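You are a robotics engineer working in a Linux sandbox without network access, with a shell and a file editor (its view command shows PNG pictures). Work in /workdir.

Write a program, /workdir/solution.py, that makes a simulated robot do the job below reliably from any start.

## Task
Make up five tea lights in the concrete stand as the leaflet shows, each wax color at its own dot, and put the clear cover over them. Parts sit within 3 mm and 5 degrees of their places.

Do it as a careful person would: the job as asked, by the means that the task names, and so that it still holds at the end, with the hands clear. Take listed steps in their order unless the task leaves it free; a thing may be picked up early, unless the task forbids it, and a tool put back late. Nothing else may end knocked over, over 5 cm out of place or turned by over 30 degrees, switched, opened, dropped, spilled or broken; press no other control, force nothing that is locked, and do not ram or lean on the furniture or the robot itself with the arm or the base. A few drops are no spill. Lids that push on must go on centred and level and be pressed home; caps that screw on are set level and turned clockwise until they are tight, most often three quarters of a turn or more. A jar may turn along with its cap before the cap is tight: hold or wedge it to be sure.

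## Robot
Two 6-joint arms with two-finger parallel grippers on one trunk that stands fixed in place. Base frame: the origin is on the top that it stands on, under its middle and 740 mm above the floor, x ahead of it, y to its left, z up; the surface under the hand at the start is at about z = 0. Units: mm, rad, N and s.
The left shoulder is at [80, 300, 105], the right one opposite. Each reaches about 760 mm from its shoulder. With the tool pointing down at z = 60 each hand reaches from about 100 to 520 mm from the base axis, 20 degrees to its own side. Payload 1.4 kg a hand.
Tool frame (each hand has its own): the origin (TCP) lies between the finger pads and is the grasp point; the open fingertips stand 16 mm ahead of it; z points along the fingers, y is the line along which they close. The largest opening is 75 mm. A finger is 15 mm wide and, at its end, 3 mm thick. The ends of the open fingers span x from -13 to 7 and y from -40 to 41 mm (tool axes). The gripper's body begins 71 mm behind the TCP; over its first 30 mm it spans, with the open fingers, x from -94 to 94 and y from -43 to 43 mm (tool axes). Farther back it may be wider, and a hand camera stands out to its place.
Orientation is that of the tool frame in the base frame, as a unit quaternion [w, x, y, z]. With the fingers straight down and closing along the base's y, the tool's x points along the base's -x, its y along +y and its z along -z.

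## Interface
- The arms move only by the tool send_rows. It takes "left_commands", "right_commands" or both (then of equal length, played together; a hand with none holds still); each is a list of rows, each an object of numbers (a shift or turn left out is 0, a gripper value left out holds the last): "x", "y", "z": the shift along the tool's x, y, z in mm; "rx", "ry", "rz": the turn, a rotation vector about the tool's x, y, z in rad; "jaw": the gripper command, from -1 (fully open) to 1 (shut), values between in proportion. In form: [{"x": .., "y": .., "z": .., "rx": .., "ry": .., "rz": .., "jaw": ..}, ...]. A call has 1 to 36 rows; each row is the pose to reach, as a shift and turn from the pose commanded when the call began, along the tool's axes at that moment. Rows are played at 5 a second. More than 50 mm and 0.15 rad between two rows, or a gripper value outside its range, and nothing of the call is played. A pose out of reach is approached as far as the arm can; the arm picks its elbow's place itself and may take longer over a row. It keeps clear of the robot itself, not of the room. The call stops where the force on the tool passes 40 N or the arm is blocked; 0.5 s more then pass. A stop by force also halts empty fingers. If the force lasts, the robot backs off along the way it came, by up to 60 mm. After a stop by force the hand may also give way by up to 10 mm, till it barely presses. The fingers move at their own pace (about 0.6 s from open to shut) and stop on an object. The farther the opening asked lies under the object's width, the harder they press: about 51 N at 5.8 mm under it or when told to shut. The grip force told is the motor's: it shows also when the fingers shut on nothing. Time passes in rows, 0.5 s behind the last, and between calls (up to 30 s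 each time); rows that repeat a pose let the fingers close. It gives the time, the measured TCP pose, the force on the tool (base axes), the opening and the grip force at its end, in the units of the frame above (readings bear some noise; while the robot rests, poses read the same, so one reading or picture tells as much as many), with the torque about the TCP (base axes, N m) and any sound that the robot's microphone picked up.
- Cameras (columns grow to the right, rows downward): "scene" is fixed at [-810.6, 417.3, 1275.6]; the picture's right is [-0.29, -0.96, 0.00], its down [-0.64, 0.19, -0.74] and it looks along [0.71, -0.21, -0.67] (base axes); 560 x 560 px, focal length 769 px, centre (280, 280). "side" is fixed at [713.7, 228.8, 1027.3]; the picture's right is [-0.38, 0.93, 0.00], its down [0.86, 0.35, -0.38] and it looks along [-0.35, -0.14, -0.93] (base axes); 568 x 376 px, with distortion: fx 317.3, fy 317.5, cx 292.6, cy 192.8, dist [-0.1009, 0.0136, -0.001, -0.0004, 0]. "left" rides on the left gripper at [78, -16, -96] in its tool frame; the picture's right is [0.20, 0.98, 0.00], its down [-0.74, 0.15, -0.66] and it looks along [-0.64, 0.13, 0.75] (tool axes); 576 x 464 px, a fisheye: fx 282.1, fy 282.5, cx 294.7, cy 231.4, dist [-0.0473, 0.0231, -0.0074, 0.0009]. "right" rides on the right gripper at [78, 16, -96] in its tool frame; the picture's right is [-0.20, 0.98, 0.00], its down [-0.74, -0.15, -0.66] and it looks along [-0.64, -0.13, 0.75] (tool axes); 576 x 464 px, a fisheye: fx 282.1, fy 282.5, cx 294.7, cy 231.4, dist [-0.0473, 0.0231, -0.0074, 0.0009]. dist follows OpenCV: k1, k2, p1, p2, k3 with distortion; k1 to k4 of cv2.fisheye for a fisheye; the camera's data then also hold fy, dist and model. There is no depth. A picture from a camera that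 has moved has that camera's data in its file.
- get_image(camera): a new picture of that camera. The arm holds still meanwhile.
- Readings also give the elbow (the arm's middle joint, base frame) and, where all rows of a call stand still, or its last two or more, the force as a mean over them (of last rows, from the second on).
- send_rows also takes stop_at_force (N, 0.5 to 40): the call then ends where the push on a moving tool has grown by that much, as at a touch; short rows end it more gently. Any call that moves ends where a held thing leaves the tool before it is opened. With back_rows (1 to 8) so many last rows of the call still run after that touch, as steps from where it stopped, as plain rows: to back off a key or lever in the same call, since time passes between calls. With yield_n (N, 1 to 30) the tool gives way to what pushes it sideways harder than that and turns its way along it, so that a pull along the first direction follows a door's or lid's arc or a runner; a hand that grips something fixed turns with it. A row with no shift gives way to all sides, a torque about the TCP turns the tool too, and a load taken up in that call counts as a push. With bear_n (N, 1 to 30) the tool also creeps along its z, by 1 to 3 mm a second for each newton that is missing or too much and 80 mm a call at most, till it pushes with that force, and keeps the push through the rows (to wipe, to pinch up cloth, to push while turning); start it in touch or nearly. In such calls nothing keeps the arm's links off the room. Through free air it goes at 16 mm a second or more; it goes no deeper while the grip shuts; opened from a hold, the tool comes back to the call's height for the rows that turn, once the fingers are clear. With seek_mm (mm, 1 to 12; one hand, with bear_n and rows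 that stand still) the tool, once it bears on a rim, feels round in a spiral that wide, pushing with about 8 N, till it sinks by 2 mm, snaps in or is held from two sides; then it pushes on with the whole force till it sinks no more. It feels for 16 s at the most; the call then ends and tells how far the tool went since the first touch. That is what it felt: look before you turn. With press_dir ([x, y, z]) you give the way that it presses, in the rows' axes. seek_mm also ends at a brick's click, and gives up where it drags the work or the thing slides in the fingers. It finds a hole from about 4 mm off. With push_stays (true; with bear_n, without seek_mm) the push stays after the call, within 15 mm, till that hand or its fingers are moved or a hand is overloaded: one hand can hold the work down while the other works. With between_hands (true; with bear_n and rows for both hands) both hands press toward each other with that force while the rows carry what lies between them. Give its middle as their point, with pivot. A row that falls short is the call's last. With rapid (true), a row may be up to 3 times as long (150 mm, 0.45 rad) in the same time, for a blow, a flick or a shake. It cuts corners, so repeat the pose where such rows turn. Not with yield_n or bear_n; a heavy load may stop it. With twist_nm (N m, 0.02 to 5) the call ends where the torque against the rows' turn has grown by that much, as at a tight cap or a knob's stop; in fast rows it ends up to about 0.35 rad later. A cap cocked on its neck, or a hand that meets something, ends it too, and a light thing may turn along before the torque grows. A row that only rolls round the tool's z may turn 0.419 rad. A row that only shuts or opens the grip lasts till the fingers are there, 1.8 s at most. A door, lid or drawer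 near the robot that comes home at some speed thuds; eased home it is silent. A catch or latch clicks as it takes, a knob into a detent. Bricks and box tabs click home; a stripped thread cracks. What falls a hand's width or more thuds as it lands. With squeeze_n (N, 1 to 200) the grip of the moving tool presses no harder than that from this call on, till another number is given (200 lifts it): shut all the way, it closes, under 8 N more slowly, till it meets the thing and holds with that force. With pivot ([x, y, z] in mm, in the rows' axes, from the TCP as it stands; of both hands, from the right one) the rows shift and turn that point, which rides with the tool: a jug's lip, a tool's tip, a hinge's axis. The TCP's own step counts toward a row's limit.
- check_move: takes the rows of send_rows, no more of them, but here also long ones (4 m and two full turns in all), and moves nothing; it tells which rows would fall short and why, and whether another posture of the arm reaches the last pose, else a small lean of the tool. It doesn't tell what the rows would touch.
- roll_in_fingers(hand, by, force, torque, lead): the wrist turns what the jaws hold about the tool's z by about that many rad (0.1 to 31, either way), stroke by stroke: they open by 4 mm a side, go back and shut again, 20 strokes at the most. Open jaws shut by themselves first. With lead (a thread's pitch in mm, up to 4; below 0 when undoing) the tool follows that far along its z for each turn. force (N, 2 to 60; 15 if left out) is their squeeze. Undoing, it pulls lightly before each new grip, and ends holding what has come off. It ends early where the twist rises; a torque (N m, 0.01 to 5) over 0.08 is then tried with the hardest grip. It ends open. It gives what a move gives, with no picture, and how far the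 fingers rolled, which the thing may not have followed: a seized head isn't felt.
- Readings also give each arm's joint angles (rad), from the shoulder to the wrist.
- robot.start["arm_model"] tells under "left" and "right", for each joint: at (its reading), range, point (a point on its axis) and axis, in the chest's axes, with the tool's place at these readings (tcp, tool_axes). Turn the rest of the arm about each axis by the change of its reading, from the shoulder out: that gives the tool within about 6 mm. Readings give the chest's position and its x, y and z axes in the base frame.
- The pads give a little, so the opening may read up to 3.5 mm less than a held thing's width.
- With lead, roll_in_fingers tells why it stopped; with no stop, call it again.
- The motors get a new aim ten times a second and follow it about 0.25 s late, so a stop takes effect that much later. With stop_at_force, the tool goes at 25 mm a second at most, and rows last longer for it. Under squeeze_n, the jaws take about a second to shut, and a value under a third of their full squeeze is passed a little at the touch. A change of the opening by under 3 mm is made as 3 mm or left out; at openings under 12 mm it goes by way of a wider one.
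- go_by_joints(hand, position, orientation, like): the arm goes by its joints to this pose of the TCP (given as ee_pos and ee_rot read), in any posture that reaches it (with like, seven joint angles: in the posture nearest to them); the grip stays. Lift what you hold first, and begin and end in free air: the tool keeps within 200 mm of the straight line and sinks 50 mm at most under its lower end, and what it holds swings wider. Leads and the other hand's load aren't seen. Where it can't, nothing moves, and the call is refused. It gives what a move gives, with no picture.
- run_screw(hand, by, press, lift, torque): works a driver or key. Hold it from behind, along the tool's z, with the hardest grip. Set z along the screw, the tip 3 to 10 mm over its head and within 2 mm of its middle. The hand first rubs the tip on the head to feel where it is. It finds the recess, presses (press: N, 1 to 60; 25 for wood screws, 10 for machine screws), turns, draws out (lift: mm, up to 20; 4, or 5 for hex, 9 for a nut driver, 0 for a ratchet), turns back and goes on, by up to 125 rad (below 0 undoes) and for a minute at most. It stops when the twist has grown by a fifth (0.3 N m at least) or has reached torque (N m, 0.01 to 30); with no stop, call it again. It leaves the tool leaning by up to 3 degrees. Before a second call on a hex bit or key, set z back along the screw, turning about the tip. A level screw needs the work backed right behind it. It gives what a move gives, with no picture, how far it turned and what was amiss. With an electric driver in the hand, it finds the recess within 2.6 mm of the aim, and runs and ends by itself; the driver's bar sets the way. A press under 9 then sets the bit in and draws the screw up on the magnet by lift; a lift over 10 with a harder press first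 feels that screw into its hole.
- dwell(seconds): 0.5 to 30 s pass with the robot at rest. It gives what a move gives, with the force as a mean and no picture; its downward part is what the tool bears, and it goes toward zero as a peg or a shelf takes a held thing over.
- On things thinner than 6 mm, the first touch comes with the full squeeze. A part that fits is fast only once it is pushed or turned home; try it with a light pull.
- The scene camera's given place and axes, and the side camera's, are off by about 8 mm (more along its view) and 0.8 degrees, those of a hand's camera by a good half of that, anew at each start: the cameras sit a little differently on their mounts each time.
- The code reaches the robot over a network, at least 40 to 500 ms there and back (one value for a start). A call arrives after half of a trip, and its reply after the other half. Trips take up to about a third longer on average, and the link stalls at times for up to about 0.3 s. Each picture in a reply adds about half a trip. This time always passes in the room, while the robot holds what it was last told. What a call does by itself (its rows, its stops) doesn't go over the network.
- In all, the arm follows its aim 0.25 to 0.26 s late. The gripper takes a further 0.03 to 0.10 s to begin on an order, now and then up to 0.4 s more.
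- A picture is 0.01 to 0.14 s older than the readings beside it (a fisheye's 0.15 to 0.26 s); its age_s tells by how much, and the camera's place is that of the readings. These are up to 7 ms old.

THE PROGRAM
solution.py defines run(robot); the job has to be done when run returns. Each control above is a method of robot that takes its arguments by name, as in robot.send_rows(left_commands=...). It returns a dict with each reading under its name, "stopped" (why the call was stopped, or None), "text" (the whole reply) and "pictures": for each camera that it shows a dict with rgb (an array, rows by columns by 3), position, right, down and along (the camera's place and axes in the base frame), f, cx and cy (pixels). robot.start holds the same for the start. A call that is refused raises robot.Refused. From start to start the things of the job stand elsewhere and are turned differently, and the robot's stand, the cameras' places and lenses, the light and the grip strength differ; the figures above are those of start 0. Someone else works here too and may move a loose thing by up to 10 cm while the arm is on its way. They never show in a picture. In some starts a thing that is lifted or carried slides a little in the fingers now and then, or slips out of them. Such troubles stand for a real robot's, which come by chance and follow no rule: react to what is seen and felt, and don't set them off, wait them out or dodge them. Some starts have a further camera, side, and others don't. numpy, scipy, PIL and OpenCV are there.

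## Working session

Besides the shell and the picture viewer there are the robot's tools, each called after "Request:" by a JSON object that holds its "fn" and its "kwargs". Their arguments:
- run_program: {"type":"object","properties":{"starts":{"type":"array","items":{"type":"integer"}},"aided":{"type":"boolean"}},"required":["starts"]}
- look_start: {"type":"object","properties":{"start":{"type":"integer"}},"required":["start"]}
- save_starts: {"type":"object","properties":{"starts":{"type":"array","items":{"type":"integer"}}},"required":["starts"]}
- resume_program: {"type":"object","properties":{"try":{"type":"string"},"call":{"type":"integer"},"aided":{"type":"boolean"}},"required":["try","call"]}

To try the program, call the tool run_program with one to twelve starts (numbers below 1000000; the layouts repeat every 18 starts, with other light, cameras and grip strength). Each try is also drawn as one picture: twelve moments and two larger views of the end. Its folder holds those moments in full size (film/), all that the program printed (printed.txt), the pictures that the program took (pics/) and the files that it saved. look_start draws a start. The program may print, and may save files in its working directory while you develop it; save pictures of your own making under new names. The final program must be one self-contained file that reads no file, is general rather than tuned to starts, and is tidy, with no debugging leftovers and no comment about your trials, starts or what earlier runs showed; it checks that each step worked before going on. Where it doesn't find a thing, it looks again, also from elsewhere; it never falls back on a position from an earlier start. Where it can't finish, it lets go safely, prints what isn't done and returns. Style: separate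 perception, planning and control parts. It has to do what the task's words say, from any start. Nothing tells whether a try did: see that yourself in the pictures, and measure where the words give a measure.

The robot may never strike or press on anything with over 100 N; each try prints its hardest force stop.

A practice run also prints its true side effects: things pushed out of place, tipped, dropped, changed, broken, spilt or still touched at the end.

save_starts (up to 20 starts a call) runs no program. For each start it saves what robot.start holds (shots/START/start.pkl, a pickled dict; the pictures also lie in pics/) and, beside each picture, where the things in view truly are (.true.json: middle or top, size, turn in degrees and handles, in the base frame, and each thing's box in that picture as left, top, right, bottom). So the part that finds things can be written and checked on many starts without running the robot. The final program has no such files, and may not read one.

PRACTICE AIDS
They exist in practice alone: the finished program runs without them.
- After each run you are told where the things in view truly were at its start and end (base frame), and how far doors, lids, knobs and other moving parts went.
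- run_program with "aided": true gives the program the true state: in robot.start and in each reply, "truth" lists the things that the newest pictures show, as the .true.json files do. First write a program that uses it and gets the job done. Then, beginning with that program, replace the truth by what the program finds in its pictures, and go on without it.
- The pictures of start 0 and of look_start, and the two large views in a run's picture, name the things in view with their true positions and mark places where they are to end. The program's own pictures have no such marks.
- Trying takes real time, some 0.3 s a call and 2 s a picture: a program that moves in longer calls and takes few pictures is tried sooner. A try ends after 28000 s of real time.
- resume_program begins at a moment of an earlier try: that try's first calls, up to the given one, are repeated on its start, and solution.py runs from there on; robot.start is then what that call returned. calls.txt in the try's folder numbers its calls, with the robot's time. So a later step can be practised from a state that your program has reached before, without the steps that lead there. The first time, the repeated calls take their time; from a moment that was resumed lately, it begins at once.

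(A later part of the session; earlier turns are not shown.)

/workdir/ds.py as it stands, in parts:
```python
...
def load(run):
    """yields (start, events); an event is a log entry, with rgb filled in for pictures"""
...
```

View /workdir/tmp/m.png

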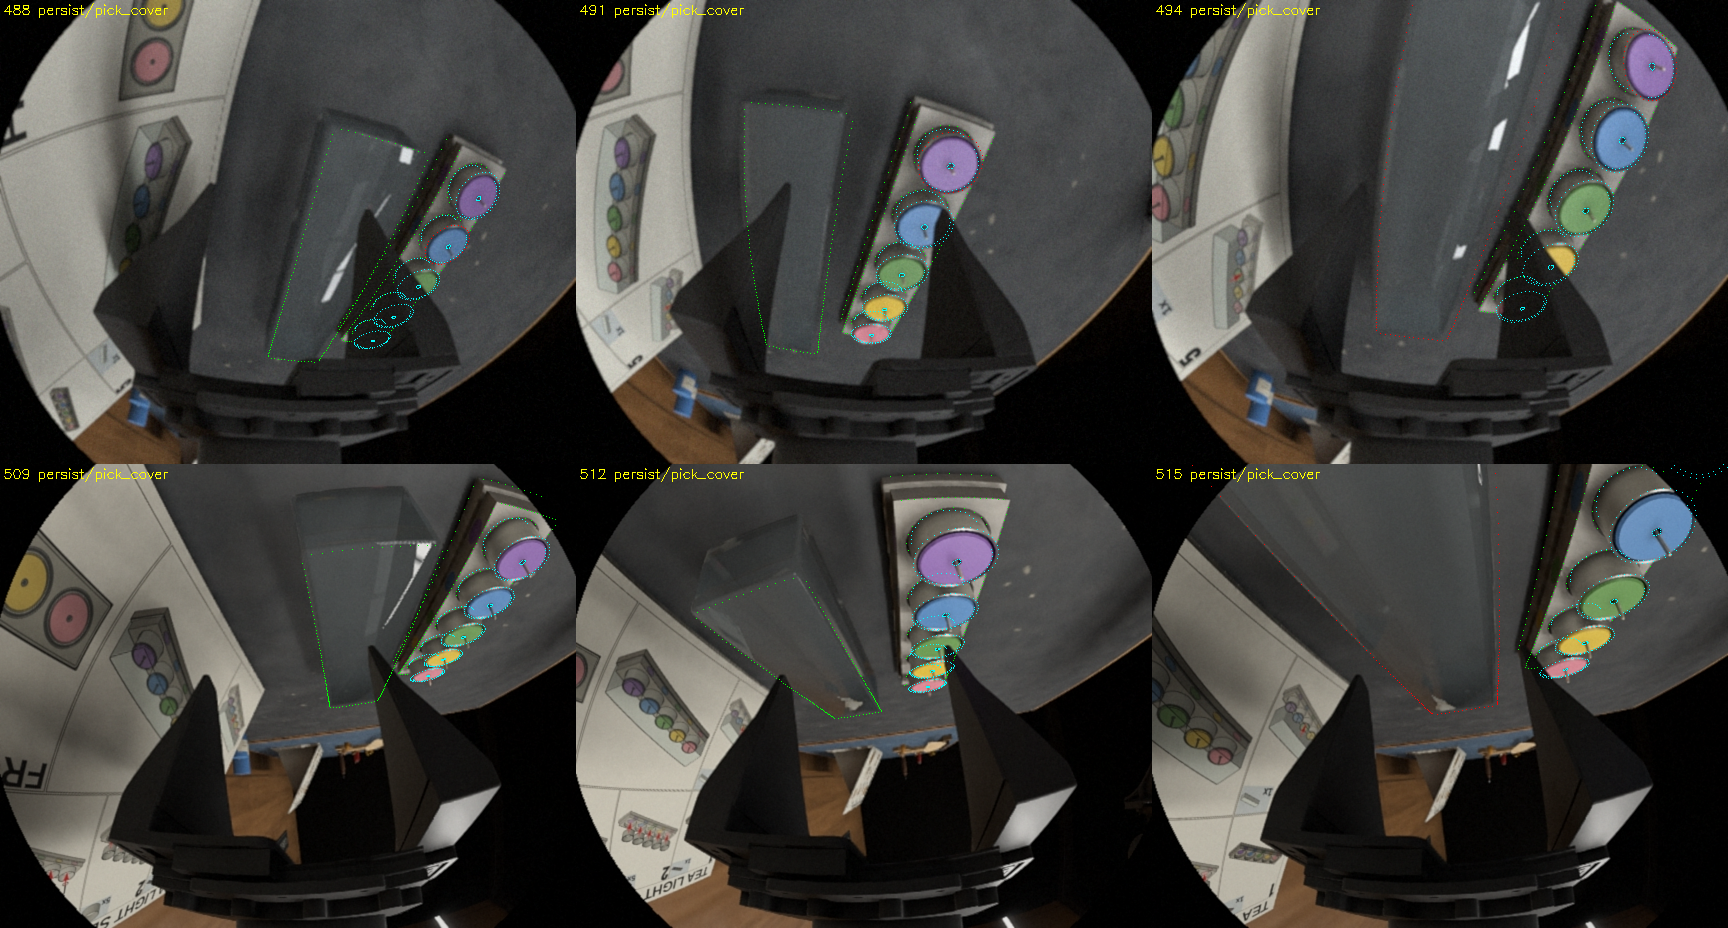

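```bash
cd /workdir && cat src/s3_edges.py src/s4_estimate.py
```

```text
from s2_pictures import *  # dev
# ======================================================================================
# Perception, part 2: outlines of the parts, and their fit to the edges in a picture
# ======================================================================================

BRIGHT, DARK, COLOURED, SHINY = range(4)  # how the inner side of an edge differs from the outer; shiny: in any way


@dataclass
class Outline:
    """Points on edges, in a thing's own frame. Seen from the camera, the inner side is on their left."""
    points: np.ndarray
    tangents: np.ndarray
    look: np.ndarray
    group: np.ndarray

    def __add__(self, other):
        return Outline(np.vstack([self.points, other.points]), np.vstack([self.tangents, other.tangents]),
                       np.r_[self.look, other.look], np.r_[self.group, other.group + self.group.max(initial=0) + 1])

    def __getitem__(self, chosen):
        return Outline(self.points[chosen], self.tangents[chosen], self.look[chosen], self.group[chosen])

    def __len__(self):
        return len(self.points)


def circle(centre, radius, look, count=40):
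    angles = np.arange(count) * 2 * np.pi / count
    return Outline(centre + radius * heading(angles), heading(angles + np.pi / 2), np.full(count, look), np.zeros(count, int))


def lines(starts, ends, look, step, inset=2.0):
    """Straight edges, each a group of its own, leaving out `inset` at their ends."""
    outline = circle(UP, 0.0, look, 0)
    for start, end in zip(np.asarray(starts, float), np.asarray(ends, float)):
        length = norm(end - start)
        if length > 2 * inset:
            count = int((length - 2 * inset) / step) + 1
            points = start + np.outer(inset + (np.arange(count) + 0.5) * (length - 2 * inset) / count, unit(end - start))
            outline += Outline(points, np.tile(unit(end - start), (count, 1)), np.full(count, look), np.zeros(count, int))
    return outline


def rectangle(half, z):
    return np.c_[np.array([[1, 1], [-1, 1], [-1, -1], [1, -1]]) * half, np.full(4, z)]


def unhidden(outline, eye, cylinders):
    """The part of an outline that no upright cylinder (x, y, top, radius) hides."""
    seen = np.ones(len(outline), bool)
    start = outline.points
    for *centre, top, radius in cylinders:
        way = ((eye - start) * (top - start[:, 2:]) / (eye[2] - start[:, 2:]))[:, :2]
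        share = np.clip(((centre - start[:, :2]) * way).sum(1) / ((way**2).sum(1) + 1e-9), 0.0, 1.0)
        seen &= (start[:, 2] >= top) | (norm(start[:, :2] + share[:, None] * way - centre) > radius)
    return outline[seen]


def seen_through(outline, eye, centre, radius):
    """The part of an outline that shows through a level round opening above it."""
    crossings = outline.points + (eye - outline.points) * (centre[2] - outline.points[:, 2:]) / (eye[2] - outline.points[:, 2:])
    return outline[norm(crossings - centre) < radius]


def part_outline(kind, eye, seated=False):
    """The telling edges of a cup, wick or wax blank, where their rounded rims show them."""
    if kind == "cup":
        return circle(21.5 * UP, 20.5, SHINY)
    if kind == "wick":
        disc = unhidden(circle(0.6 * UP, 7.1, SHINY if seated else BRIGHT, 24), eye, [(0.0, 0.0, HEIGHT[kind], 2.0)])
        return seen_through(disc, eye, 20.0 * UP, RADIUS["cup"] - 2.0) if seated else disc
    upper, lower = circle(18.8 * UP, 17.95, COLOURED), circle(UP, 17.7, COLOURED)
    facing = unit(lower.points[:, :2]) @ eye[:2] - RADIUS[kind]
    if seated:
        return upper[facing < 0.0]
    return upper[facing < 0.0] + lower[facing > 0.0] + circle(19.35 * UP, 2.0, DARK, 12)


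def stand_outline(eye, filled):
    """The stand's edges, and those of its pockets, of which some may be `filled`."""
    block, ledge, foot = rectangle(BLOCK, HEIGHT["stand"]), rectangle(OUTLINE - 0.3, LEDGE - 0.3), rectangle(OUTLINE, 0.3)
    outline = circle(UP, 0.0, BRIGHT, 0)
    for k in range(4):
        outward = unit(np.cross(block[k] - block[k - 1], UP))
        lean = (eye - block[k]) @ outward / (eye[2] - block[k, 2])
        step = 3.0 if k % 2 == 0 else 4.5
        if lean < 0.05:
            rim = block if lean < -0.3 else ledge
            outline += lines([rim[k - 1]], [rim[k]], BRIGHT, step)
        elif lean > 0.2:
            outline += lines([block[k - 1]], [block[k]], BRIGHT, step) + lines([foot[k - 1]], [foot[k]], SHINY, 2 * step)
    for along, level in zip(POCKETS, filled):
        outline += circle([along, 0.0, HEIGHT["stand"] - 1.0], POCKET_RADIUS, DARK, 24)
        if not level:
            dot = circle([along, 0.0, FLOOR], DOT_RADIUS, COLOURED, 20)
            outline += seen_through(dot, eye, np.array([along, 0.0, HEIGHT["stand"]]), POCKET_RADIUS - 2.5)
    cups = [(along, 0.0, FLOOR + HEIGHT["cup"], RADIUS["cup"] + 0.7) for along, level in zip(POCKETS, filled) if level]
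    return unhidden(outline, eye, cups)


def cover_outline(eye):
    """The clear cover shows sharp edges only where a wall faces the camera."""
    top = rectangle(OUTLINE - 0.3, HEIGHT["cover"])
    near = [k for k in range(4) if (eye - top[k]) @ unit(np.cross(top[k] - top[k - 1], UP)) > 0.12 * (eye[2] - top[k, 2])]
    return lines(np.roll(top, 1, 0)[near], top[near], BRIGHT, 3.0, 4.0)


def finger_outline(opening):
    one, other = ((FINGER + [0.0, opening / 2, 0.0]) * [1, side, 1] for side in (-1, 1))
    one[0], other[0] = (0.7 * finger[0] + 0.3 * finger[1] for finger in (one, other))
    return lines(one[:-1], one[1:], DARK, 3.5, 0.9) + lines(other[1:], other[:-1], DARK, 3.5, 0.9)


@dataclass
class Fit:
    """A fitted pose, the edges that bear it out, and the shares of the outline seen and borne out."""
    pose: Pose
    outline: Outline
    pixels: np.ndarray
    normals: np.ndarray
    seen: float
    support: float


def projected(view, outline, pose):
    """An outline's pixels, its outward normals there and how the pixels move as the pose is nudged."""
    points = pose(outline.points)
    pixels = view.camera.project(points)
    shifts = np.stack([view.camera.project(points + 0.01 * axis) - pixels for axis in np.eye(3)], -1) / 0.01
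    along = (shifts @ (outline.tangents @ pose.R.T)[..., None])[..., 0]
    turns = np.cross((points - pose.p)[:, None], shifts)
    return pixels, unit(along[:, ::-1] * [-1.0, 1.0]), np.concatenate([shifts, turns], -1)


def edge_strength(look, brightening, colouring):
    """How well the rise of brightness and of colourfulness, outward across an edge, suits its look."""
    shiny = np.maximum(np.maximum(-brightening, 0.7 * brightening), -colouring)
    return np.select([look == BRIGHT, look == DARK, look == COLOURED], [-brightening, brightening, -colouring], shiny)


def search(view, outline, pose, reach, swing=0.0):
    """The pose, shifted level by up to `reach` and turned by up to `swing`, that suits the edges best."""
    outline = outline[::len(outline) // 160 + 1]
    pixels, normals, moves = projected(view, outline, pose)
    steps = [np.linspace(-limit, limit, 2 * min(int(limit * np.median(norm(moves[..., k])) / 1.6 + 0.9), most) + 1)
             for k, limit, most in ((0, reach, 25), (1, reach, 25), (5, swing, 8))]
    steps = grid(*steps).reshape(-1, 3)
    shifted = pixels + np.einsum("npk,sk->snp", moves[..., [0, 1, 5]], steps)

    def strengths(outward):
        slopes = view.colours(shifted + outward * normals, view.slopes)
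        return edge_strength(outline.look, (slopes[..., :2] * normals).sum(-1), (slopes[..., 2:] * normals).sum(-1))

    scores = strengths(0.0).mean(1) - 0.06 * (steps[:, :2] ** 2).sum(1) / reach**2
    if (outline.look == SHINY).all():
        scores -= 0.7 * strengths(4.0).mean(1)
    x, y, yaw = steps[scores.argmax()]
    return pose.nudged(np.array([x, y, 0.0, 0.0, 0.0, yaw]))


def edge_offsets(view, outline, pixels, normals, reach):
    """How far along each normal the strongest fitting edge (of shiny things, the outermost) lies, and which are distinct."""
    offsets = np.arange(-reach - 2.0, reach + 2.01, 0.5)
    along = np.linspace(-0.8, 0.8, 3)[:, None, None, None] * normals[:, None, ::-1] * [-1.0, 1.0]
    layers = view.colours(pixels[:, None] + offsets[:, None] * normals[:, None] + along, view.layers).mean(0)
    rise = gaussian_filter1d(layers, 1.5, axis=1, order=1)[:, 3:-3] * 2.0
    strength = edge_strength(outline.look[:, None], rise[..., 0], rise[..., 1])
    least = 0.8 + 0.02 * layers[..., 0].mean(1)
    inner = strength[:, 1:-1]
    crests = (inner >= np.maximum(strength[:, :-2], strength[:, 2:])) & (inner > np.maximum(least, 0.3 * inner.max(1))[:, None])
    outermost = (crests * np.arange(inner.shape[1])).argmax(1)
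    rows, peak = np.arange(len(pixels)), np.where(outline.look == SHINY, outermost, inner.argmax(1)) + 1
    before, at, after = (strength[rows, peak + k] for k in (-1, 0, 1))
    distinct = (at >= np.maximum(before, after)) & (at > least)
    between = np.clip(0.25 * (before - after) / (before - 2 * at + after - 1e-6), -0.5, 0.5)
    return offsets[peak + 3] + between, distinct


def fit(view, outline, pose, spread, reaches=(3.0, 2.0, 1.5)):
    """Fits a pose that is near already; `spread` tells how free its three shifts and three turns are."""
    whole = max(len(outline), 1)
    outline = outline[view.shows(pose(outline.points))]
    if len(outline) < 6:
        return Fit(pose, outline[:0], np.zeros((0, 2)), np.zeros((0, 2)), 0.0, 0.0)
    step = np.zeros(6)
    for reach in reaches:
        pixels, normals, moves = projected(view, outline, pose.nudged(step))
        offsets, distinct = edge_offsets(view, outline, pixels, normals, reach)
        slopes = np.einsum("np,npk->nk", normals, moves)
        change = np.zeros(6)
        for scale in (reach / 2, reach / 3, 0.5):
            weights = distinct / (1 + ((offsets - slopes @ change) / scale) ** 2) / 0.7**2
            change = np.linalg.solve(slopes.T @ (slopes * weights[:, None]) + np.diag(1 / np.square(spread)),
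                                     slopes.T @ (weights * offsets) - step / np.square(spread))
        step = step + change
    good = distinct & (np.abs(offsets - slopes @ change) < 1.0)
    return Fit(pose.nudged(step), outline[good], (pixels + offsets[:, None] * normals)[good], normals[good],
               len(outline) / whole, good.mean())


def fit_fingers(view, tool, opening):
    """Fits the hand's own fingers, which show how its camera sits on it."""
    outline = finger_outline(opening)
    fits = [fit(view, outline, search(view, outline, tool.shifted(rise * UP), 14.0), [5.0] * 3 + [0.007] * 3)
            for rise in np.arange(-16.0, 16.1, 2.0)]
    return max(fits, key=lambda found: found.support)
from s3_find import *  # dev
# ======================================================================================
# Perception, part 4: where the hands and the things truly are
# ======================================================================================

# An arm's errors, in this order: joint offsets, sag per N m of weight, play of the base joint, shift and
# tilt of the arm's footing, the camera's seat on the gripper, and joint errors that pass as the arm moves on.
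OFFSET, SAG, PLAY, FOOTING, SEAT, PASSING = (slice(*ends) for ends in itertools.pairwise((0, 6, 10, 11, 16, 22, 28)))
DEGREE = np.pi / 180
USUAL_ERRORS = DEGREE * np.r_[0.0, 0.35, -0.55, 0.0, 0.0, 0.0, 0.04, 0.15, 0.63, 0.7, 0.12, 0.0, 0.0, 0.0, 0.0, -1.0, [0.0] * 12]
ERROR_SPREAD = np.r_[DEGREE * np.r_[0.6, 0.5, 0.6, 2.0, 2.0, 2.6, 0.05, 0.08, 0.16, 0.4, 0.04],
                     9.0, 3.5, 3.0, [0.25 * DEGREE] * 2, [4.5] * 3, [0.35 * DEGREE] * 3,
                     DEGREE * np.r_[0.08, 0.03, 0.03, 0.11, 0.07, 0.06]]


@dataclass(eq=False)
class Thing:
    """A part of the job. Its x, y and yaw are kept by the estimate, counted from the stand if it sits in that."""
    kind: str
    state: np.ndarray
    estimate: object = field(repr=False)
    stand: object = None
    votes: np.ndarray = field(default_factory=lambda: np.zeros(len(HUES)))  # for each wax colour
    hits: float = 0.0  # how well it has been seen; a look from 200 mm counts one
    misses: int = 0  # how many of the latest looks lacked it
    tried: list = field(default_factory=list)  # hands and holds that failed to take it from its place

    @property
    def states(self):
        return np.r_[self.state, self.stand.state] if self.stand else self.state

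    @property
    def faint(self):
        """Whether its edges are too easily mistaken to tell of anything but its own place."""
        return self.kind == "cover" or (self.kind == "wick" and self.stand is not None)

    @property
    def lift(self):
        return SEAT_HEIGHT[self.kind] * UP if self.stand else 0.0 * UP

    @property
    def pose(self):
        own = on_table(*self.estimate.mean[self.state]).shifted(self.lift)
        return self.stand.pose @ own if self.stand else own

    @property
    def place(self):
        return self.pose.p


class Estimate:
    """Extended Kalman filter over both arms' errors and the places of things, fed by hand cameras."""

    def __init__(self, readings, cameras):
        self.mean = np.tile(USUAL_ERRORS, 2)
        self.covariance = np.diag(np.tile(ERROR_SPREAD, 2) ** 2)
        self.errors = {hand: np.arange(len(USUAL_ERRORS)) + k * len(USUAL_ERRORS) for k, hand in enumerate(HANDS)}
        self.lenses = cameras
        self.mounts = {hand: readings[hand].inverse() @ cameras[hand].pose for hand in HANDS}
        self.q = {hand: inverse(hand, readings[hand]) for hand in HANDS}
        self.slack = dict.fromkeys(HANDS, 0.0)

    def follow(self, hand, reading):
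        """Takes a new reading of the TCP."""
        q = inverse(hand, reading)
        self.recall(hand, q, np.clip(self.slack[hand] + (q[0] - self.q[hand][0]) / USUAL_ERRORS[PLAY][0], -1.0, 1.0))

    def recall(self, hand, q, slack):
        """Puts the arm in a posture; what was known of the passing errors fades with the change."""
        change = q - self.q[hand]
        self.q[hand], self.slack[hand] = q, slack
        self._fade(hand, np.exp(-np.abs(change) / 0.05 - norm(change) / 0.5))

    def shake(self, hand, sideways):
        """Allows for the joints having been shaken, which leaves the base joint in the middle of its play."""
        self.slack[hand] *= not sideways
        self._fade(hand, np.full(6, 0.85) if sideways else np.array([0.99, 0.85, 0.85, 0.85, 0.99, 0.99]))

    def _fade(self, hand, kept):
        passing = self.errors[hand][PASSING]
        self.mean[passing] *= kept
        self.covariance[passing] *= kept[:, None]
        self.covariance[:, passing] *= kept
        self.covariance[passing, passing] += (1 - kept**2) * ERROR_SPREAD[PASSING] ** 2

    def _joint_errors(self, hand, q, slack, errors):
        total = errors[..., OFFSET] + errors[..., PASSING] + np.zeros_like(q)
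        total[..., 1:5] += errors[..., SAG] * gravity_torques(hand, q)
        total[..., :1] -= errors[..., PLAY] * slack
        return total

    @staticmethod
    def _footing(hand, errors):
        """The pose that takes the arm from where it is said to stand to where it does."""
        shift, tilt = errors[..., FOOTING][..., :3], errors[..., FOOTING][..., 3:]
        axes = turn(0, tilt[..., 0]) @ turn(1, tilt[..., 1])
        return Pose(shift + ARM_BASE[hand] - axes @ ARM_BASE[hand], axes)

    def joints(self, hand):
        q = self.q[hand]
        return q + self._joint_errors(hand, q, self.slack[hand], self.mean[self.errors[hand]])

    def tool(self, hand):
        return self._footing(hand, self.mean[self.errors[hand]]) @ forward(hand, self.joints(hand))

    def seat(self, hand):
        """The camera's pose in the tool frame."""
        return self.mounts[hand].nudged(self.mean[self.errors[hand][SEAT]])

    def camera(self, hand):
        return self.lenses[hand].at(self.tool(hand) @ self.seat(hand))

    def angles_for(self, hand, pose):
        """What the joints will read when the TCP is truly at the pose, or at each of a batch of poses."""
        errors = self.mean[self.errors[hand]]
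        footing = self._footing(hand, errors)
        q = wanted = inverse(hand, Pose(footing.local(pose.p), footing.R.T @ pose.R))
        for _ in range(2):
            q = wanted - self._joint_errors(hand, q, 0.0, errors)
        return q

    def reading_for(self, hand, pose):
        return forward(hand, self.angles_for(hand, pose))

    def add(self, kind, pose, spread=40.0):
        size = len(self.mean)
        self.mean = np.r_[self.mean, pose.p[:2], pose.yaw]
        self.covariance = np.pad(self.covariance, (0, 3))
        thing = Thing(kind, np.arange(size, size + 3), self)
        self.loosen(thing, spread)
        return thing

    def loosen(self, thing, spread, pose=None):
        """Allows for a thing having moved, to about `pose` if that is given."""
        if pose is not None:
            self.mean[thing.state] = *pose.p[:2], pose.yaw
        self.covariance[thing.state, thing.state] += np.array([spread, spread, spread / 150.0]) ** 2

    def _pixels(self, hand, points, states):
        """Pixels of points for a batch of states: the arm's errors, then the thing's states if they are its points."""
        errors, places = states[:, :len(USUAL_ERRORS)], states[:, len(USUAL_ERRORS):]
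        if places.size:
            q = self.q[hand]
            origins, axes = link_frames(hand, q + self._joint_errors(hand, q, self.slack[hand], errors))
            for place in np.split(places, places.shape[1] // 3, 1):
                points = points @ turn(2, place[:, 2]).transpose(0, 2, 1) + place[:, None] * [1, 1, 0]
            footing = self._footing(hand, errors)
            points = ((points - footing.p[:, None]) @ footing.R - origins[-1][:, None]) @ axes[-1]
        mount, seats = self.mounts[hand], errors[:, SEAT]
        local = (points - mount.p - seats[:, None, :3]) @ (Rotation.from_rotvec(seats[:, 3:]).as_matrix() @ mount.R)
        return self.lenses[hand].pixels(local)

    def doubt(self, hand, thing):
        """By how many pixels a thing may be off the place where the camera expects it (one deviation)."""
        used = np.r_[self.errors[hand], thing.states]
        pixels = self._pixels(hand, thing.lift[None], self.mean[used] + 1e-5 * np.eye(len(used) + 1, len(used), -1))
        slopes = (pixels[1:, 0] - pixels[0, 0]) / 1e-5
        return np.sqrt(np.linalg.eigvalsh(slopes.T @ self.covariance[np.ix_(used, used)] @ slopes)[-1])

    def sight(self, hand, thing, found, blur=0.3, gate=4.5):
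        """Takes in the edges of a thing (None: the hand's own fingers) unless they are over `gate` deviations off.

        Each group of edges may be off as a whole by `blur` pixels. Returns whether they were taken in.
        """
        used, points = self.errors[hand], found.outline.points
        if thing is not None:
            used, points = np.r_[used, thing.states], points + thing.lift
        together = found.outline.group[:, None] == found.outline.group
        noise = 0.4**2 * np.eye(len(points)) + blur**2 * together * (1.0 + found.normals @ found.normals.T)
        state = prior = self.mean[used]
        for _ in range(3):
            pixels = self._pixels(hand, points, state + 1e-5 * np.eye(len(used) + 1, len(used), -1))
            misses = ((found.pixels - pixels) * found.normals).sum(-1)
            slopes = (misses[0] - misses[1:]).T / 1e-5
            surprise = misses[0] - slopes @ (prior - state)
            shared = self.covariance[:, used] @ slopes.T
            gain = np.linalg.solve(slopes @ shared[used] + noise, np.c_[shared.T, surprise]).T
            gain, pull = gain[:-1], gain[-1]
            state = prior + gain[used] @ surprise
        if pull @ slopes @ shared[used] @ pull > gate**2:
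            return False
        moved = np.ones(len(self.mean), bool)
        if thing is not None and thing.faint:
            moved = np.isin(np.arange(len(self.mean)), thing.state)
        self.mean += moved * (gain @ surprise)
        self.covariance -= (moved | moved[:, None]) * (gain @ shared.T)
        self.covariance = (self.covariance + self.covariance.T) / 2
        return True
```

```bash
cd /workdir && cat src/s2_pictures.py ds.py; ls runs; ls tmp/*.py | tr '\n' ' '
```

```text
from s1_geometry import *  # dev
# ======================================================================================
# Perception, part 1: pictures
# ======================================================================================

FISHEYE_RADIUS = 301.0


def polyline(corners, step, closed=False):
    """Points about `step` apart along a line through the corners."""
    corners = np.asarray(corners, float)
    ends = np.roll(corners, -1, 0) if closed else corners[1:]
    return np.vstack([np.linspace(a, b, int(norm(b - a) / step) + 2)[:-1] for a, b in zip(corners, ends)])


def grid(*axes):
    return np.stack(np.meshgrid(*axes, indexing="ij"), -1)


class View:
    """A picture, its camera and a mask of the pixels that aren't known to be hidden."""

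    def __init__(self, picture, camera):
        self.raw = picture["rgb"]
        self.camera = camera
        self.clear = np.zeros(self.raw.shape[:2], np.uint8)
        self.clear[2:-2, 2:-2] = 1
        if camera.fisheye:
            rows, columns = np.indices(self.clear.shape)
            self.clear[np.hypot(columns - camera.centre[0], rows - camera.centre[1]) > FISHEYE_RADIUS] = 0

    def through(self, pose):
        """The same view, with the camera's pose given in another frame."""
        view = object.__new__(View)
        view.__dict__.update(self.__dict__, layers=self.layers, camera=self.camera.at(pose))
        return view

    def hide_polygon(self, points, margin):
        corners = np.clip(self.camera.project(points), -3000, 3000).round().astype(np.int32)
        cv2.fillPoly(self.clear, [corners], 0)
        cv2.polylines(self.clear, [corners], True, 0, 2 * margin)

    def hide_hull(self, points, margin):
        self.hide_polygon(points[cv2.convexHull(self.camera.project(points).astype(np.float32), returnPoints=False).ravel()], margin)

    def hide_spheres(self, centres, radii):
        local = self.camera.pose.local(centres)
        for place, pixel, radius in zip(local, self.camera.pixels(local), radii):
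            if place[2] > 20.0 and norm(place) > 1.5 * radius:
                size = 1.1 * self.camera.focal[0] * radius / (norm(place) if self.camera.fisheye else place[2])
                cv2.circle(self.clear, (int(pixel[0]), int(pixel[1])), int(size), 0, -1)

    def hide_leaflet(self, pose, margin):
        foot, top, _ = LEAFLET + [0.0, -margin, 0.0]
        side = np.array([LEAFLET_WIDTH / 2 + margin, 0.0, 0.0])
        points = pose(polyline([foot - side, foot + side, top + side, top - side], 15.0, True))
        local = self.camera.pose.local(points)
        if (local[:, 2] > -0.2 * norm(local)).sum() > 2:
            self.hide_polygon(points[local[:, 2] > -0.2 * norm(local)], 2)

    def hide_gripper(self, tool, opening, margin=3):
        """Masks the fingers and body of the hand that carries the camera."""
        for side in (-1, 1):
            finger = (FINGER + [0.0, opening / 2, 0.0]) * [1, side, 1]
            foot = [[0.0, side * (opening / 2 + 27.0), -75.0], [0.0, side * (opening / 2 - 2.0), -75.0]]
            self.hide_polygon(tool(polyline(np.vstack([finger, foot]), 15.0, True)), margin)
        body = [[-90, -52, -54], [-90, 52, -54], [8, 70, -58], [20, 90, -110], [30, 0, -190], [20, -90, -110], [8, -70, -58]]
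        self.hide_polygon(tool(polyline(body, 15.0, True)), margin)

    def colours(self, pixels, image=None):
        pixels = np.asarray(pixels, np.float32)
        image = self.rgb if image is None else image
        flat = pixels.reshape(-1, 2)
        width = 1024
        padded = np.zeros(((len(flat) // width + 1) * width, 2), np.float32)
        padded[:len(flat)] = flat
        padded = padded.reshape(-1, width, 2)
        found = cv2.remap(image, padded, None, cv2.INTER_LINEAR).reshape((-1,) + image.shape[2:])
        return found[:len(flat)].reshape(pixels.shape[:-1] + image.shape[2:])

    def shows(self, points):
        """Which points lie ahead of the camera and in clear parts of the picture."""
        local = self.camera.pose.local(points)
        return (self.colours(self.camera.pixels(local), self.clear) > 0) & (local[..., 2] > 1.0)

    def shed(self):
        """Frees the memory of the derived images."""
        for name in ("rgb", "balanced", "layers", "slopes"):
            self.__dict__.pop(name, None)

    @cached_property
    def rgb(self):
        return self.raw.astype(np.float32)

    @cached_property
    def well_clear(self):
        return cv2.erode(self.clear, np.ones((35, 35), np.uint8))

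    @cached_property
    def table_colour(self):
        points = grid(np.arange(0.0, 750.0, 12.0), np.arange(-350.0, 560.0, 12.0), [0.0]).reshape(-1, 3)
        colours = self.colours(self.camera.project(points[self.shows(points)]))
        grey = colours[(np.ptp(colours, axis=1) < 0.25 * colours.max(1)) & (colours.min(1) > 25.0)]
        return np.median(grey, 0) if len(grey) > 20 else np.full(3, 70.0)

    @cached_property
    def balanced(self):
        """The picture with the grey table made neutral."""
        return self.rgb * (self.table_colour.mean() / self.table_colour).astype(np.float32)

    @cached_property
    def layers(self):
        """Brightness and colourfulness."""
        return np.dstack([self.balanced.mean(2), np.ptp(self.balanced, axis=2)])

    @cached_property
    def slopes(self):
        """Gradients of the layers, flattened so that faint edges count nearly like strong ones."""
        rows, columns = np.gradient(cv2.GaussianBlur(self.layers, (0, 0), 1.1), axis=(0, 1))
        faint = 0.4 + 0.015 * cv2.GaussianBlur(self.layers[..., 0], (0, 0), 3.0)[..., None]
        size = (np.hypot(rows, columns) + faint) / np.maximum(self.clear[..., None], 1e-6)
        return np.dstack([columns / size, rows / size])[..., [0, 2, 1, 3]].astype(np.float32)


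def find_leaflet(views, robot_points, guess=None):
    """Pose of the leaning leaflet, an obstacle: where its face best covers the paper in the views."""
    foot, top, _ = LEAFLET
    across, up = grid(np.linspace(-0.6, 0.6, 24), np.linspace(-0.13, 1.13, 19)).reshape(-1, 2).T
    sheet = foot + up[:, None] * (top - foot) + across[:, None] * [LEAFLET_WIDTH, 0.0, 0.0]
    weights = np.where((np.abs(across) < 0.5) & (np.abs(up - 0.5) < 0.5), 1.0, -0.5)
    facing = unit(np.cross([1.0, 0.0, 0.0], top - foot))
    papers = []
    for view in views:
        relative = view.rgb / view.table_colour
        paper = (relative.min(2) > 1.45) & (np.ptp(relative, axis=2) < 0.3 * relative.max(2))
        paper = cv2.morphologyEx(paper.astype(np.uint8), cv2.MORPH_CLOSE, np.ones((7, 7), np.uint8))
        papers.append(cv2.GaussianBlur((paper - 0.55).astype(np.float32) * view.clear, (0, 0), 2.0))

    def scores(places, every=1):
        axes, origins = turn(2, places[:, 2]), places[:, None] * [1, 1, 0]
        points = sheet[::every] @ axes.transpose(0, 2, 1) + origins
        total = -50.0 * (leaflet_distance((robot_points - origins) @ axes).min(1) < 0.0)
        for view, paper in zip(views, papers):
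            local = view.camera.pose.local(points)
            slant = (unit(view.camera.pose.p - points) * (axes @ facing)[:, None]).sum(-1)
            seen = view.colours(view.camera.pixels(local), paper) * (local[..., 2] > 1.0)
            total += (seen * np.sqrt(np.clip(slant, 0.0, 1.0))) @ weights[::every] * every
        return total

    if guess is None:
        places = grid(np.arange(150.0, 900.0, 30.0), np.arange(-690.0, 700.0, 30.0), np.arange(0.0, 6.2, 0.2)).reshape(-1, 3)
        faces_work = (heading(places[:, 2] - np.pi / 2)[:, :2] * unit([300.0, 100.0] - places[:, :2])).sum(1) > 0.4
        places = places[faces_work]
        best = places[np.argsort(np.concatenate([scores(some, 5) for some in np.array_split(places, 20)]))[-12:]]
    else:
        best = np.array([[guess.p[0], guess.p[1], guess.yaw]])
    for step in (16.0, 16.0, 8.0, 8.0, 4.0, 4.0, 2.0):
        nearby = best[:, None] + grid(*[[-1, 0, 1]] * 3).reshape(-1, 3) * [step, step, step / 200.0]
        found = scores(nearby.reshape(-1, 3)).reshape(len(best), -1)
        best = nearby[np.arange(len(best)), found.argmax(1)]
    return on_table(*best[found.max(1).argmax()])
"""dev: dataset loader for recorded runs"""
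import sys, pickle, glob, json, os
sys.path.insert(0, '/workdir/src')
import numpy as np, cv2
np.set_printoptions(precision=2, suppress=True, linewidth=190)
from scipy.spatial.transform import Rotation
from s1_geometry import *
def rpose(r, h):
    q = r[h + '_ee_rot']; return Pose(r[h + '_ee_pos'], Rotation.from_quat([*q[1:], q[0]]).as_matrix())
def load(run):
    """yields (start, events); an event is a log entry, with rgb filled in for pictures"""
    start, log = pickle.load(open(f'{run}/rec.pkl', 'rb'))
    files = sorted((f for f in glob.glob(f'{run}/pics/*.png') if int(os.path.basename(f).split('_')[0]) > 0), key=lambda f: int(os.path.basename(f).split('_')[0]))
    shots = [(c, p) for e in log for c, p in e['reply'].get('pictures', {}).items()]
    files = files[len(files) - len(shots):] if len(files) > len(shots) else files
    for i, e in enumerate(log): e['no'] = i + 1
    for (c, p), f in zip(shots, files):
        assert f.endswith(c + '.png'), (c, f); p['file'] = f
    return start, log
def rgb(p):
    if 'rgb' not in p: p['rgb'] = cv2.imread(p['file'])[..., ::-1].copy()
    return p
def kind_of(name):
    if 'tea light' not in name and 'wax blank' not in name and 'cover' not in name: return None
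    for k in ('stand', 'cover', 'cup', 'wick', 'wax'):
        if k in name: return k
def truths(start, log):
    out = {}
    for r in [start] + [e['reply'] for e in log]:
        for t in r.get('truth', []): out[(t['name'], tuple(t['centre']))] = t
    return list(out.values())
SURVEYS = sorted(glob.glob('/workdir/runs/010_start*'))
002_start2
003_start2
004_start2
004_start9
005_start2
006_start2
007_start2
007_start9
008_start9
010_start0
010_start11
010_start16
010_start17
010_start22
010_start3
010_start31
010_start5
011_start13
011_start2
011_start3
011_start9
012_start2
012_start9
013_start13
013_start16
013_start2
013_start3
013_start5
013_start9
014_start0
014_start11
014_start12
014_start3
015_start18
015_start29
016_start24
016_start36
016_start47
017_start54
017_start55
017_start56
017_start57
017_start58
017_start59
017_start60
017_start61
017_start62
017_start63
017_start64
017_start65
018_start62
019_start3
020_start74
020_start75
020_start77
020_start81
020_start86
020_start88
tmp/al1.py tmp/bl.py tmp/c1.py tmp/c2.py tmp/c3.py tmp/cal.py tmp/cd1.py tmp/cd2.py tmp/cd3.py tmp/cd4.py tmp/ch1.py tmp/ch2.py tmp/cm1.py tmp/cm2.py tmp/cs2.py tmp/cs3.py tmp/cs4.py tmp/cs5.py tmp/cv1.py tmp/cv2_.py tmp/ed.py tmp/f1.py tmp/fin.py tmp/fr1.py tmp/g1.py tmp/g2.py tmp/g3.py tmp/g4.py tmp/g5.py tmp/h1.py tmp/h2.py tmp/j1.py tmp/j2.py tmp/k1.py tmp/l1.py tmp/l2.py tmp/l3.py tmp/l4.py tmp/l5.py tmp/ld1.py tmp/ld2.py tmp/ld3.py tmp/ld4.py tmp/ld5.py tmp/ld6.py tmp/lf1.py tmp/ms1.py tmp/plot.py tmp/plot_lay.py tmp/r1.py tmp/r2.py tmp/r3.py tmp/sg1.py tmp/sg2.py tmp/simscene.py tmp/st1.py tmp/st2.py tmp/sv1.py tmp/sv2.py tmp/sv3.py tmp/t1.py tmp/t10.py tmp/t11.py tmp/t2.py tmp/t3.py tmp/t4.py tmp/t5.py tmp/t6.py tmp/t7.py tmp/t8.py tmp/t9.py tmp/tr.py tmp/wk1.py 
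```

```bash
cd /workdir && ls runs/020_start74 && python3 - <<'E'
import sys; sys.path.insert(0,'/workdir')
from lg import *
for run in sorted(glob.glob('runs/017_*')+glob.glob('runs/020_*')):
    s,log=load(run)
    out=[]
    for no,r in [(0,s)]+[(e['no'],e['reply']) for e in log]:
        for t in r.get('truth',[]):
            if 'cover' in t['name']:
                k=(tuple(t['centre']),t.get('turn_deg',t.get('turn')))
                if not out or out[-1][1]!=k: out.append((no,k))
    print(run,out[:8])
print(s['truth'][0])
E
```

```text
calls.txt
film
film.png
pics
printed.txt
rec.pkl
solution.py
runs/017_start54 [(40, ((339.0, -129.0, 21.0), None))]
runs/017_start55 []
runs/017_start56 []
runs/017_start57 []
runs/017_start58 [(34, ((452.0, 114.0, 21.0), None)), (497, ((453.0, 113.0, 75.0), None)), (499, ((398.0, 166.0, 71.0), None)), (501, ((398.0, 169.0, 66.0), None)), (503, ((399.0, 168.0, 69.0), None)), (505, ((397.0, 173.0, 46.0), None)), (507, ((398.0, 172.0, 48.0), None)), (509, ((398.0, 170.0, 35.0), None))]
runs/017_start59 [(0, ((360.0, 86.0, 21.0), None)), (369, ((360.0, 86.0, 70.0), None)), (371, ((316.0, 162.0, 73.0), None)), (373, ((317.0, 164.0, 67.0), None)), (375, ((315.0, 167.0, 46.0), None)), (377, ((316.0, 166.0, 36.0), None)), (379, ((315.0, 164.0, 35.0), None)), (381, ((316.0, 162.0, 29.0), None))]
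runs/017_start60 []
runs/017_start61 []
runs/017_start62 []
runs/017_start63 [(34, ((512.0, 129.0, 21.0), None)), (440, ((513.0, 128.0, 71.0), None)), (441, ((425.0, 178.0, 71.0), None)), (443, ((425.0, 179.0, 67.0), None)), (445, ((423.0, 184.0, 47.0), None)), (447, ((424.0, 183.0, 48.0), None)), (449, ((424.0, 181.0, 34.0), None)), (451, ((424.0, 180.0, 33.0), None))]
runs/017_start64 [(5, ((432.0, 112.0, 21.0), None))]
runs/017_start65 [(0, ((400.0, -145.0, 21.0), None))]
runs/020_start74 []
runs/020_start75 []
runs/020_start77 []
runs/020_start81 [(5, ((512.0, 129.0, 21.0), None)), (459, ((511.0, 129.0, 71.0), None)), (460, ((512.0, 129.0, 72.0), None)), (461, ((429.0, 175.0, 72.0), None)), (463, ((428.0, 177.0, 69.0), None)), (465, ((428.0, 180.0, 47.0), None)), (466, ((428.0, 180.0, 46.0), None)), (467, ((429.0, 181.0, 41.0), None))]
runs/020_start86 []
runs/020_start88 []
{'name': 'concrete tea light stand', 'centre': [349.0, -17.0, 9.0], 'size': [252.0, 58.0, 18.0], 'yaw': -94.0, 'tilt': 0, 'foot_top_z': [0.0, 18.0]}
```

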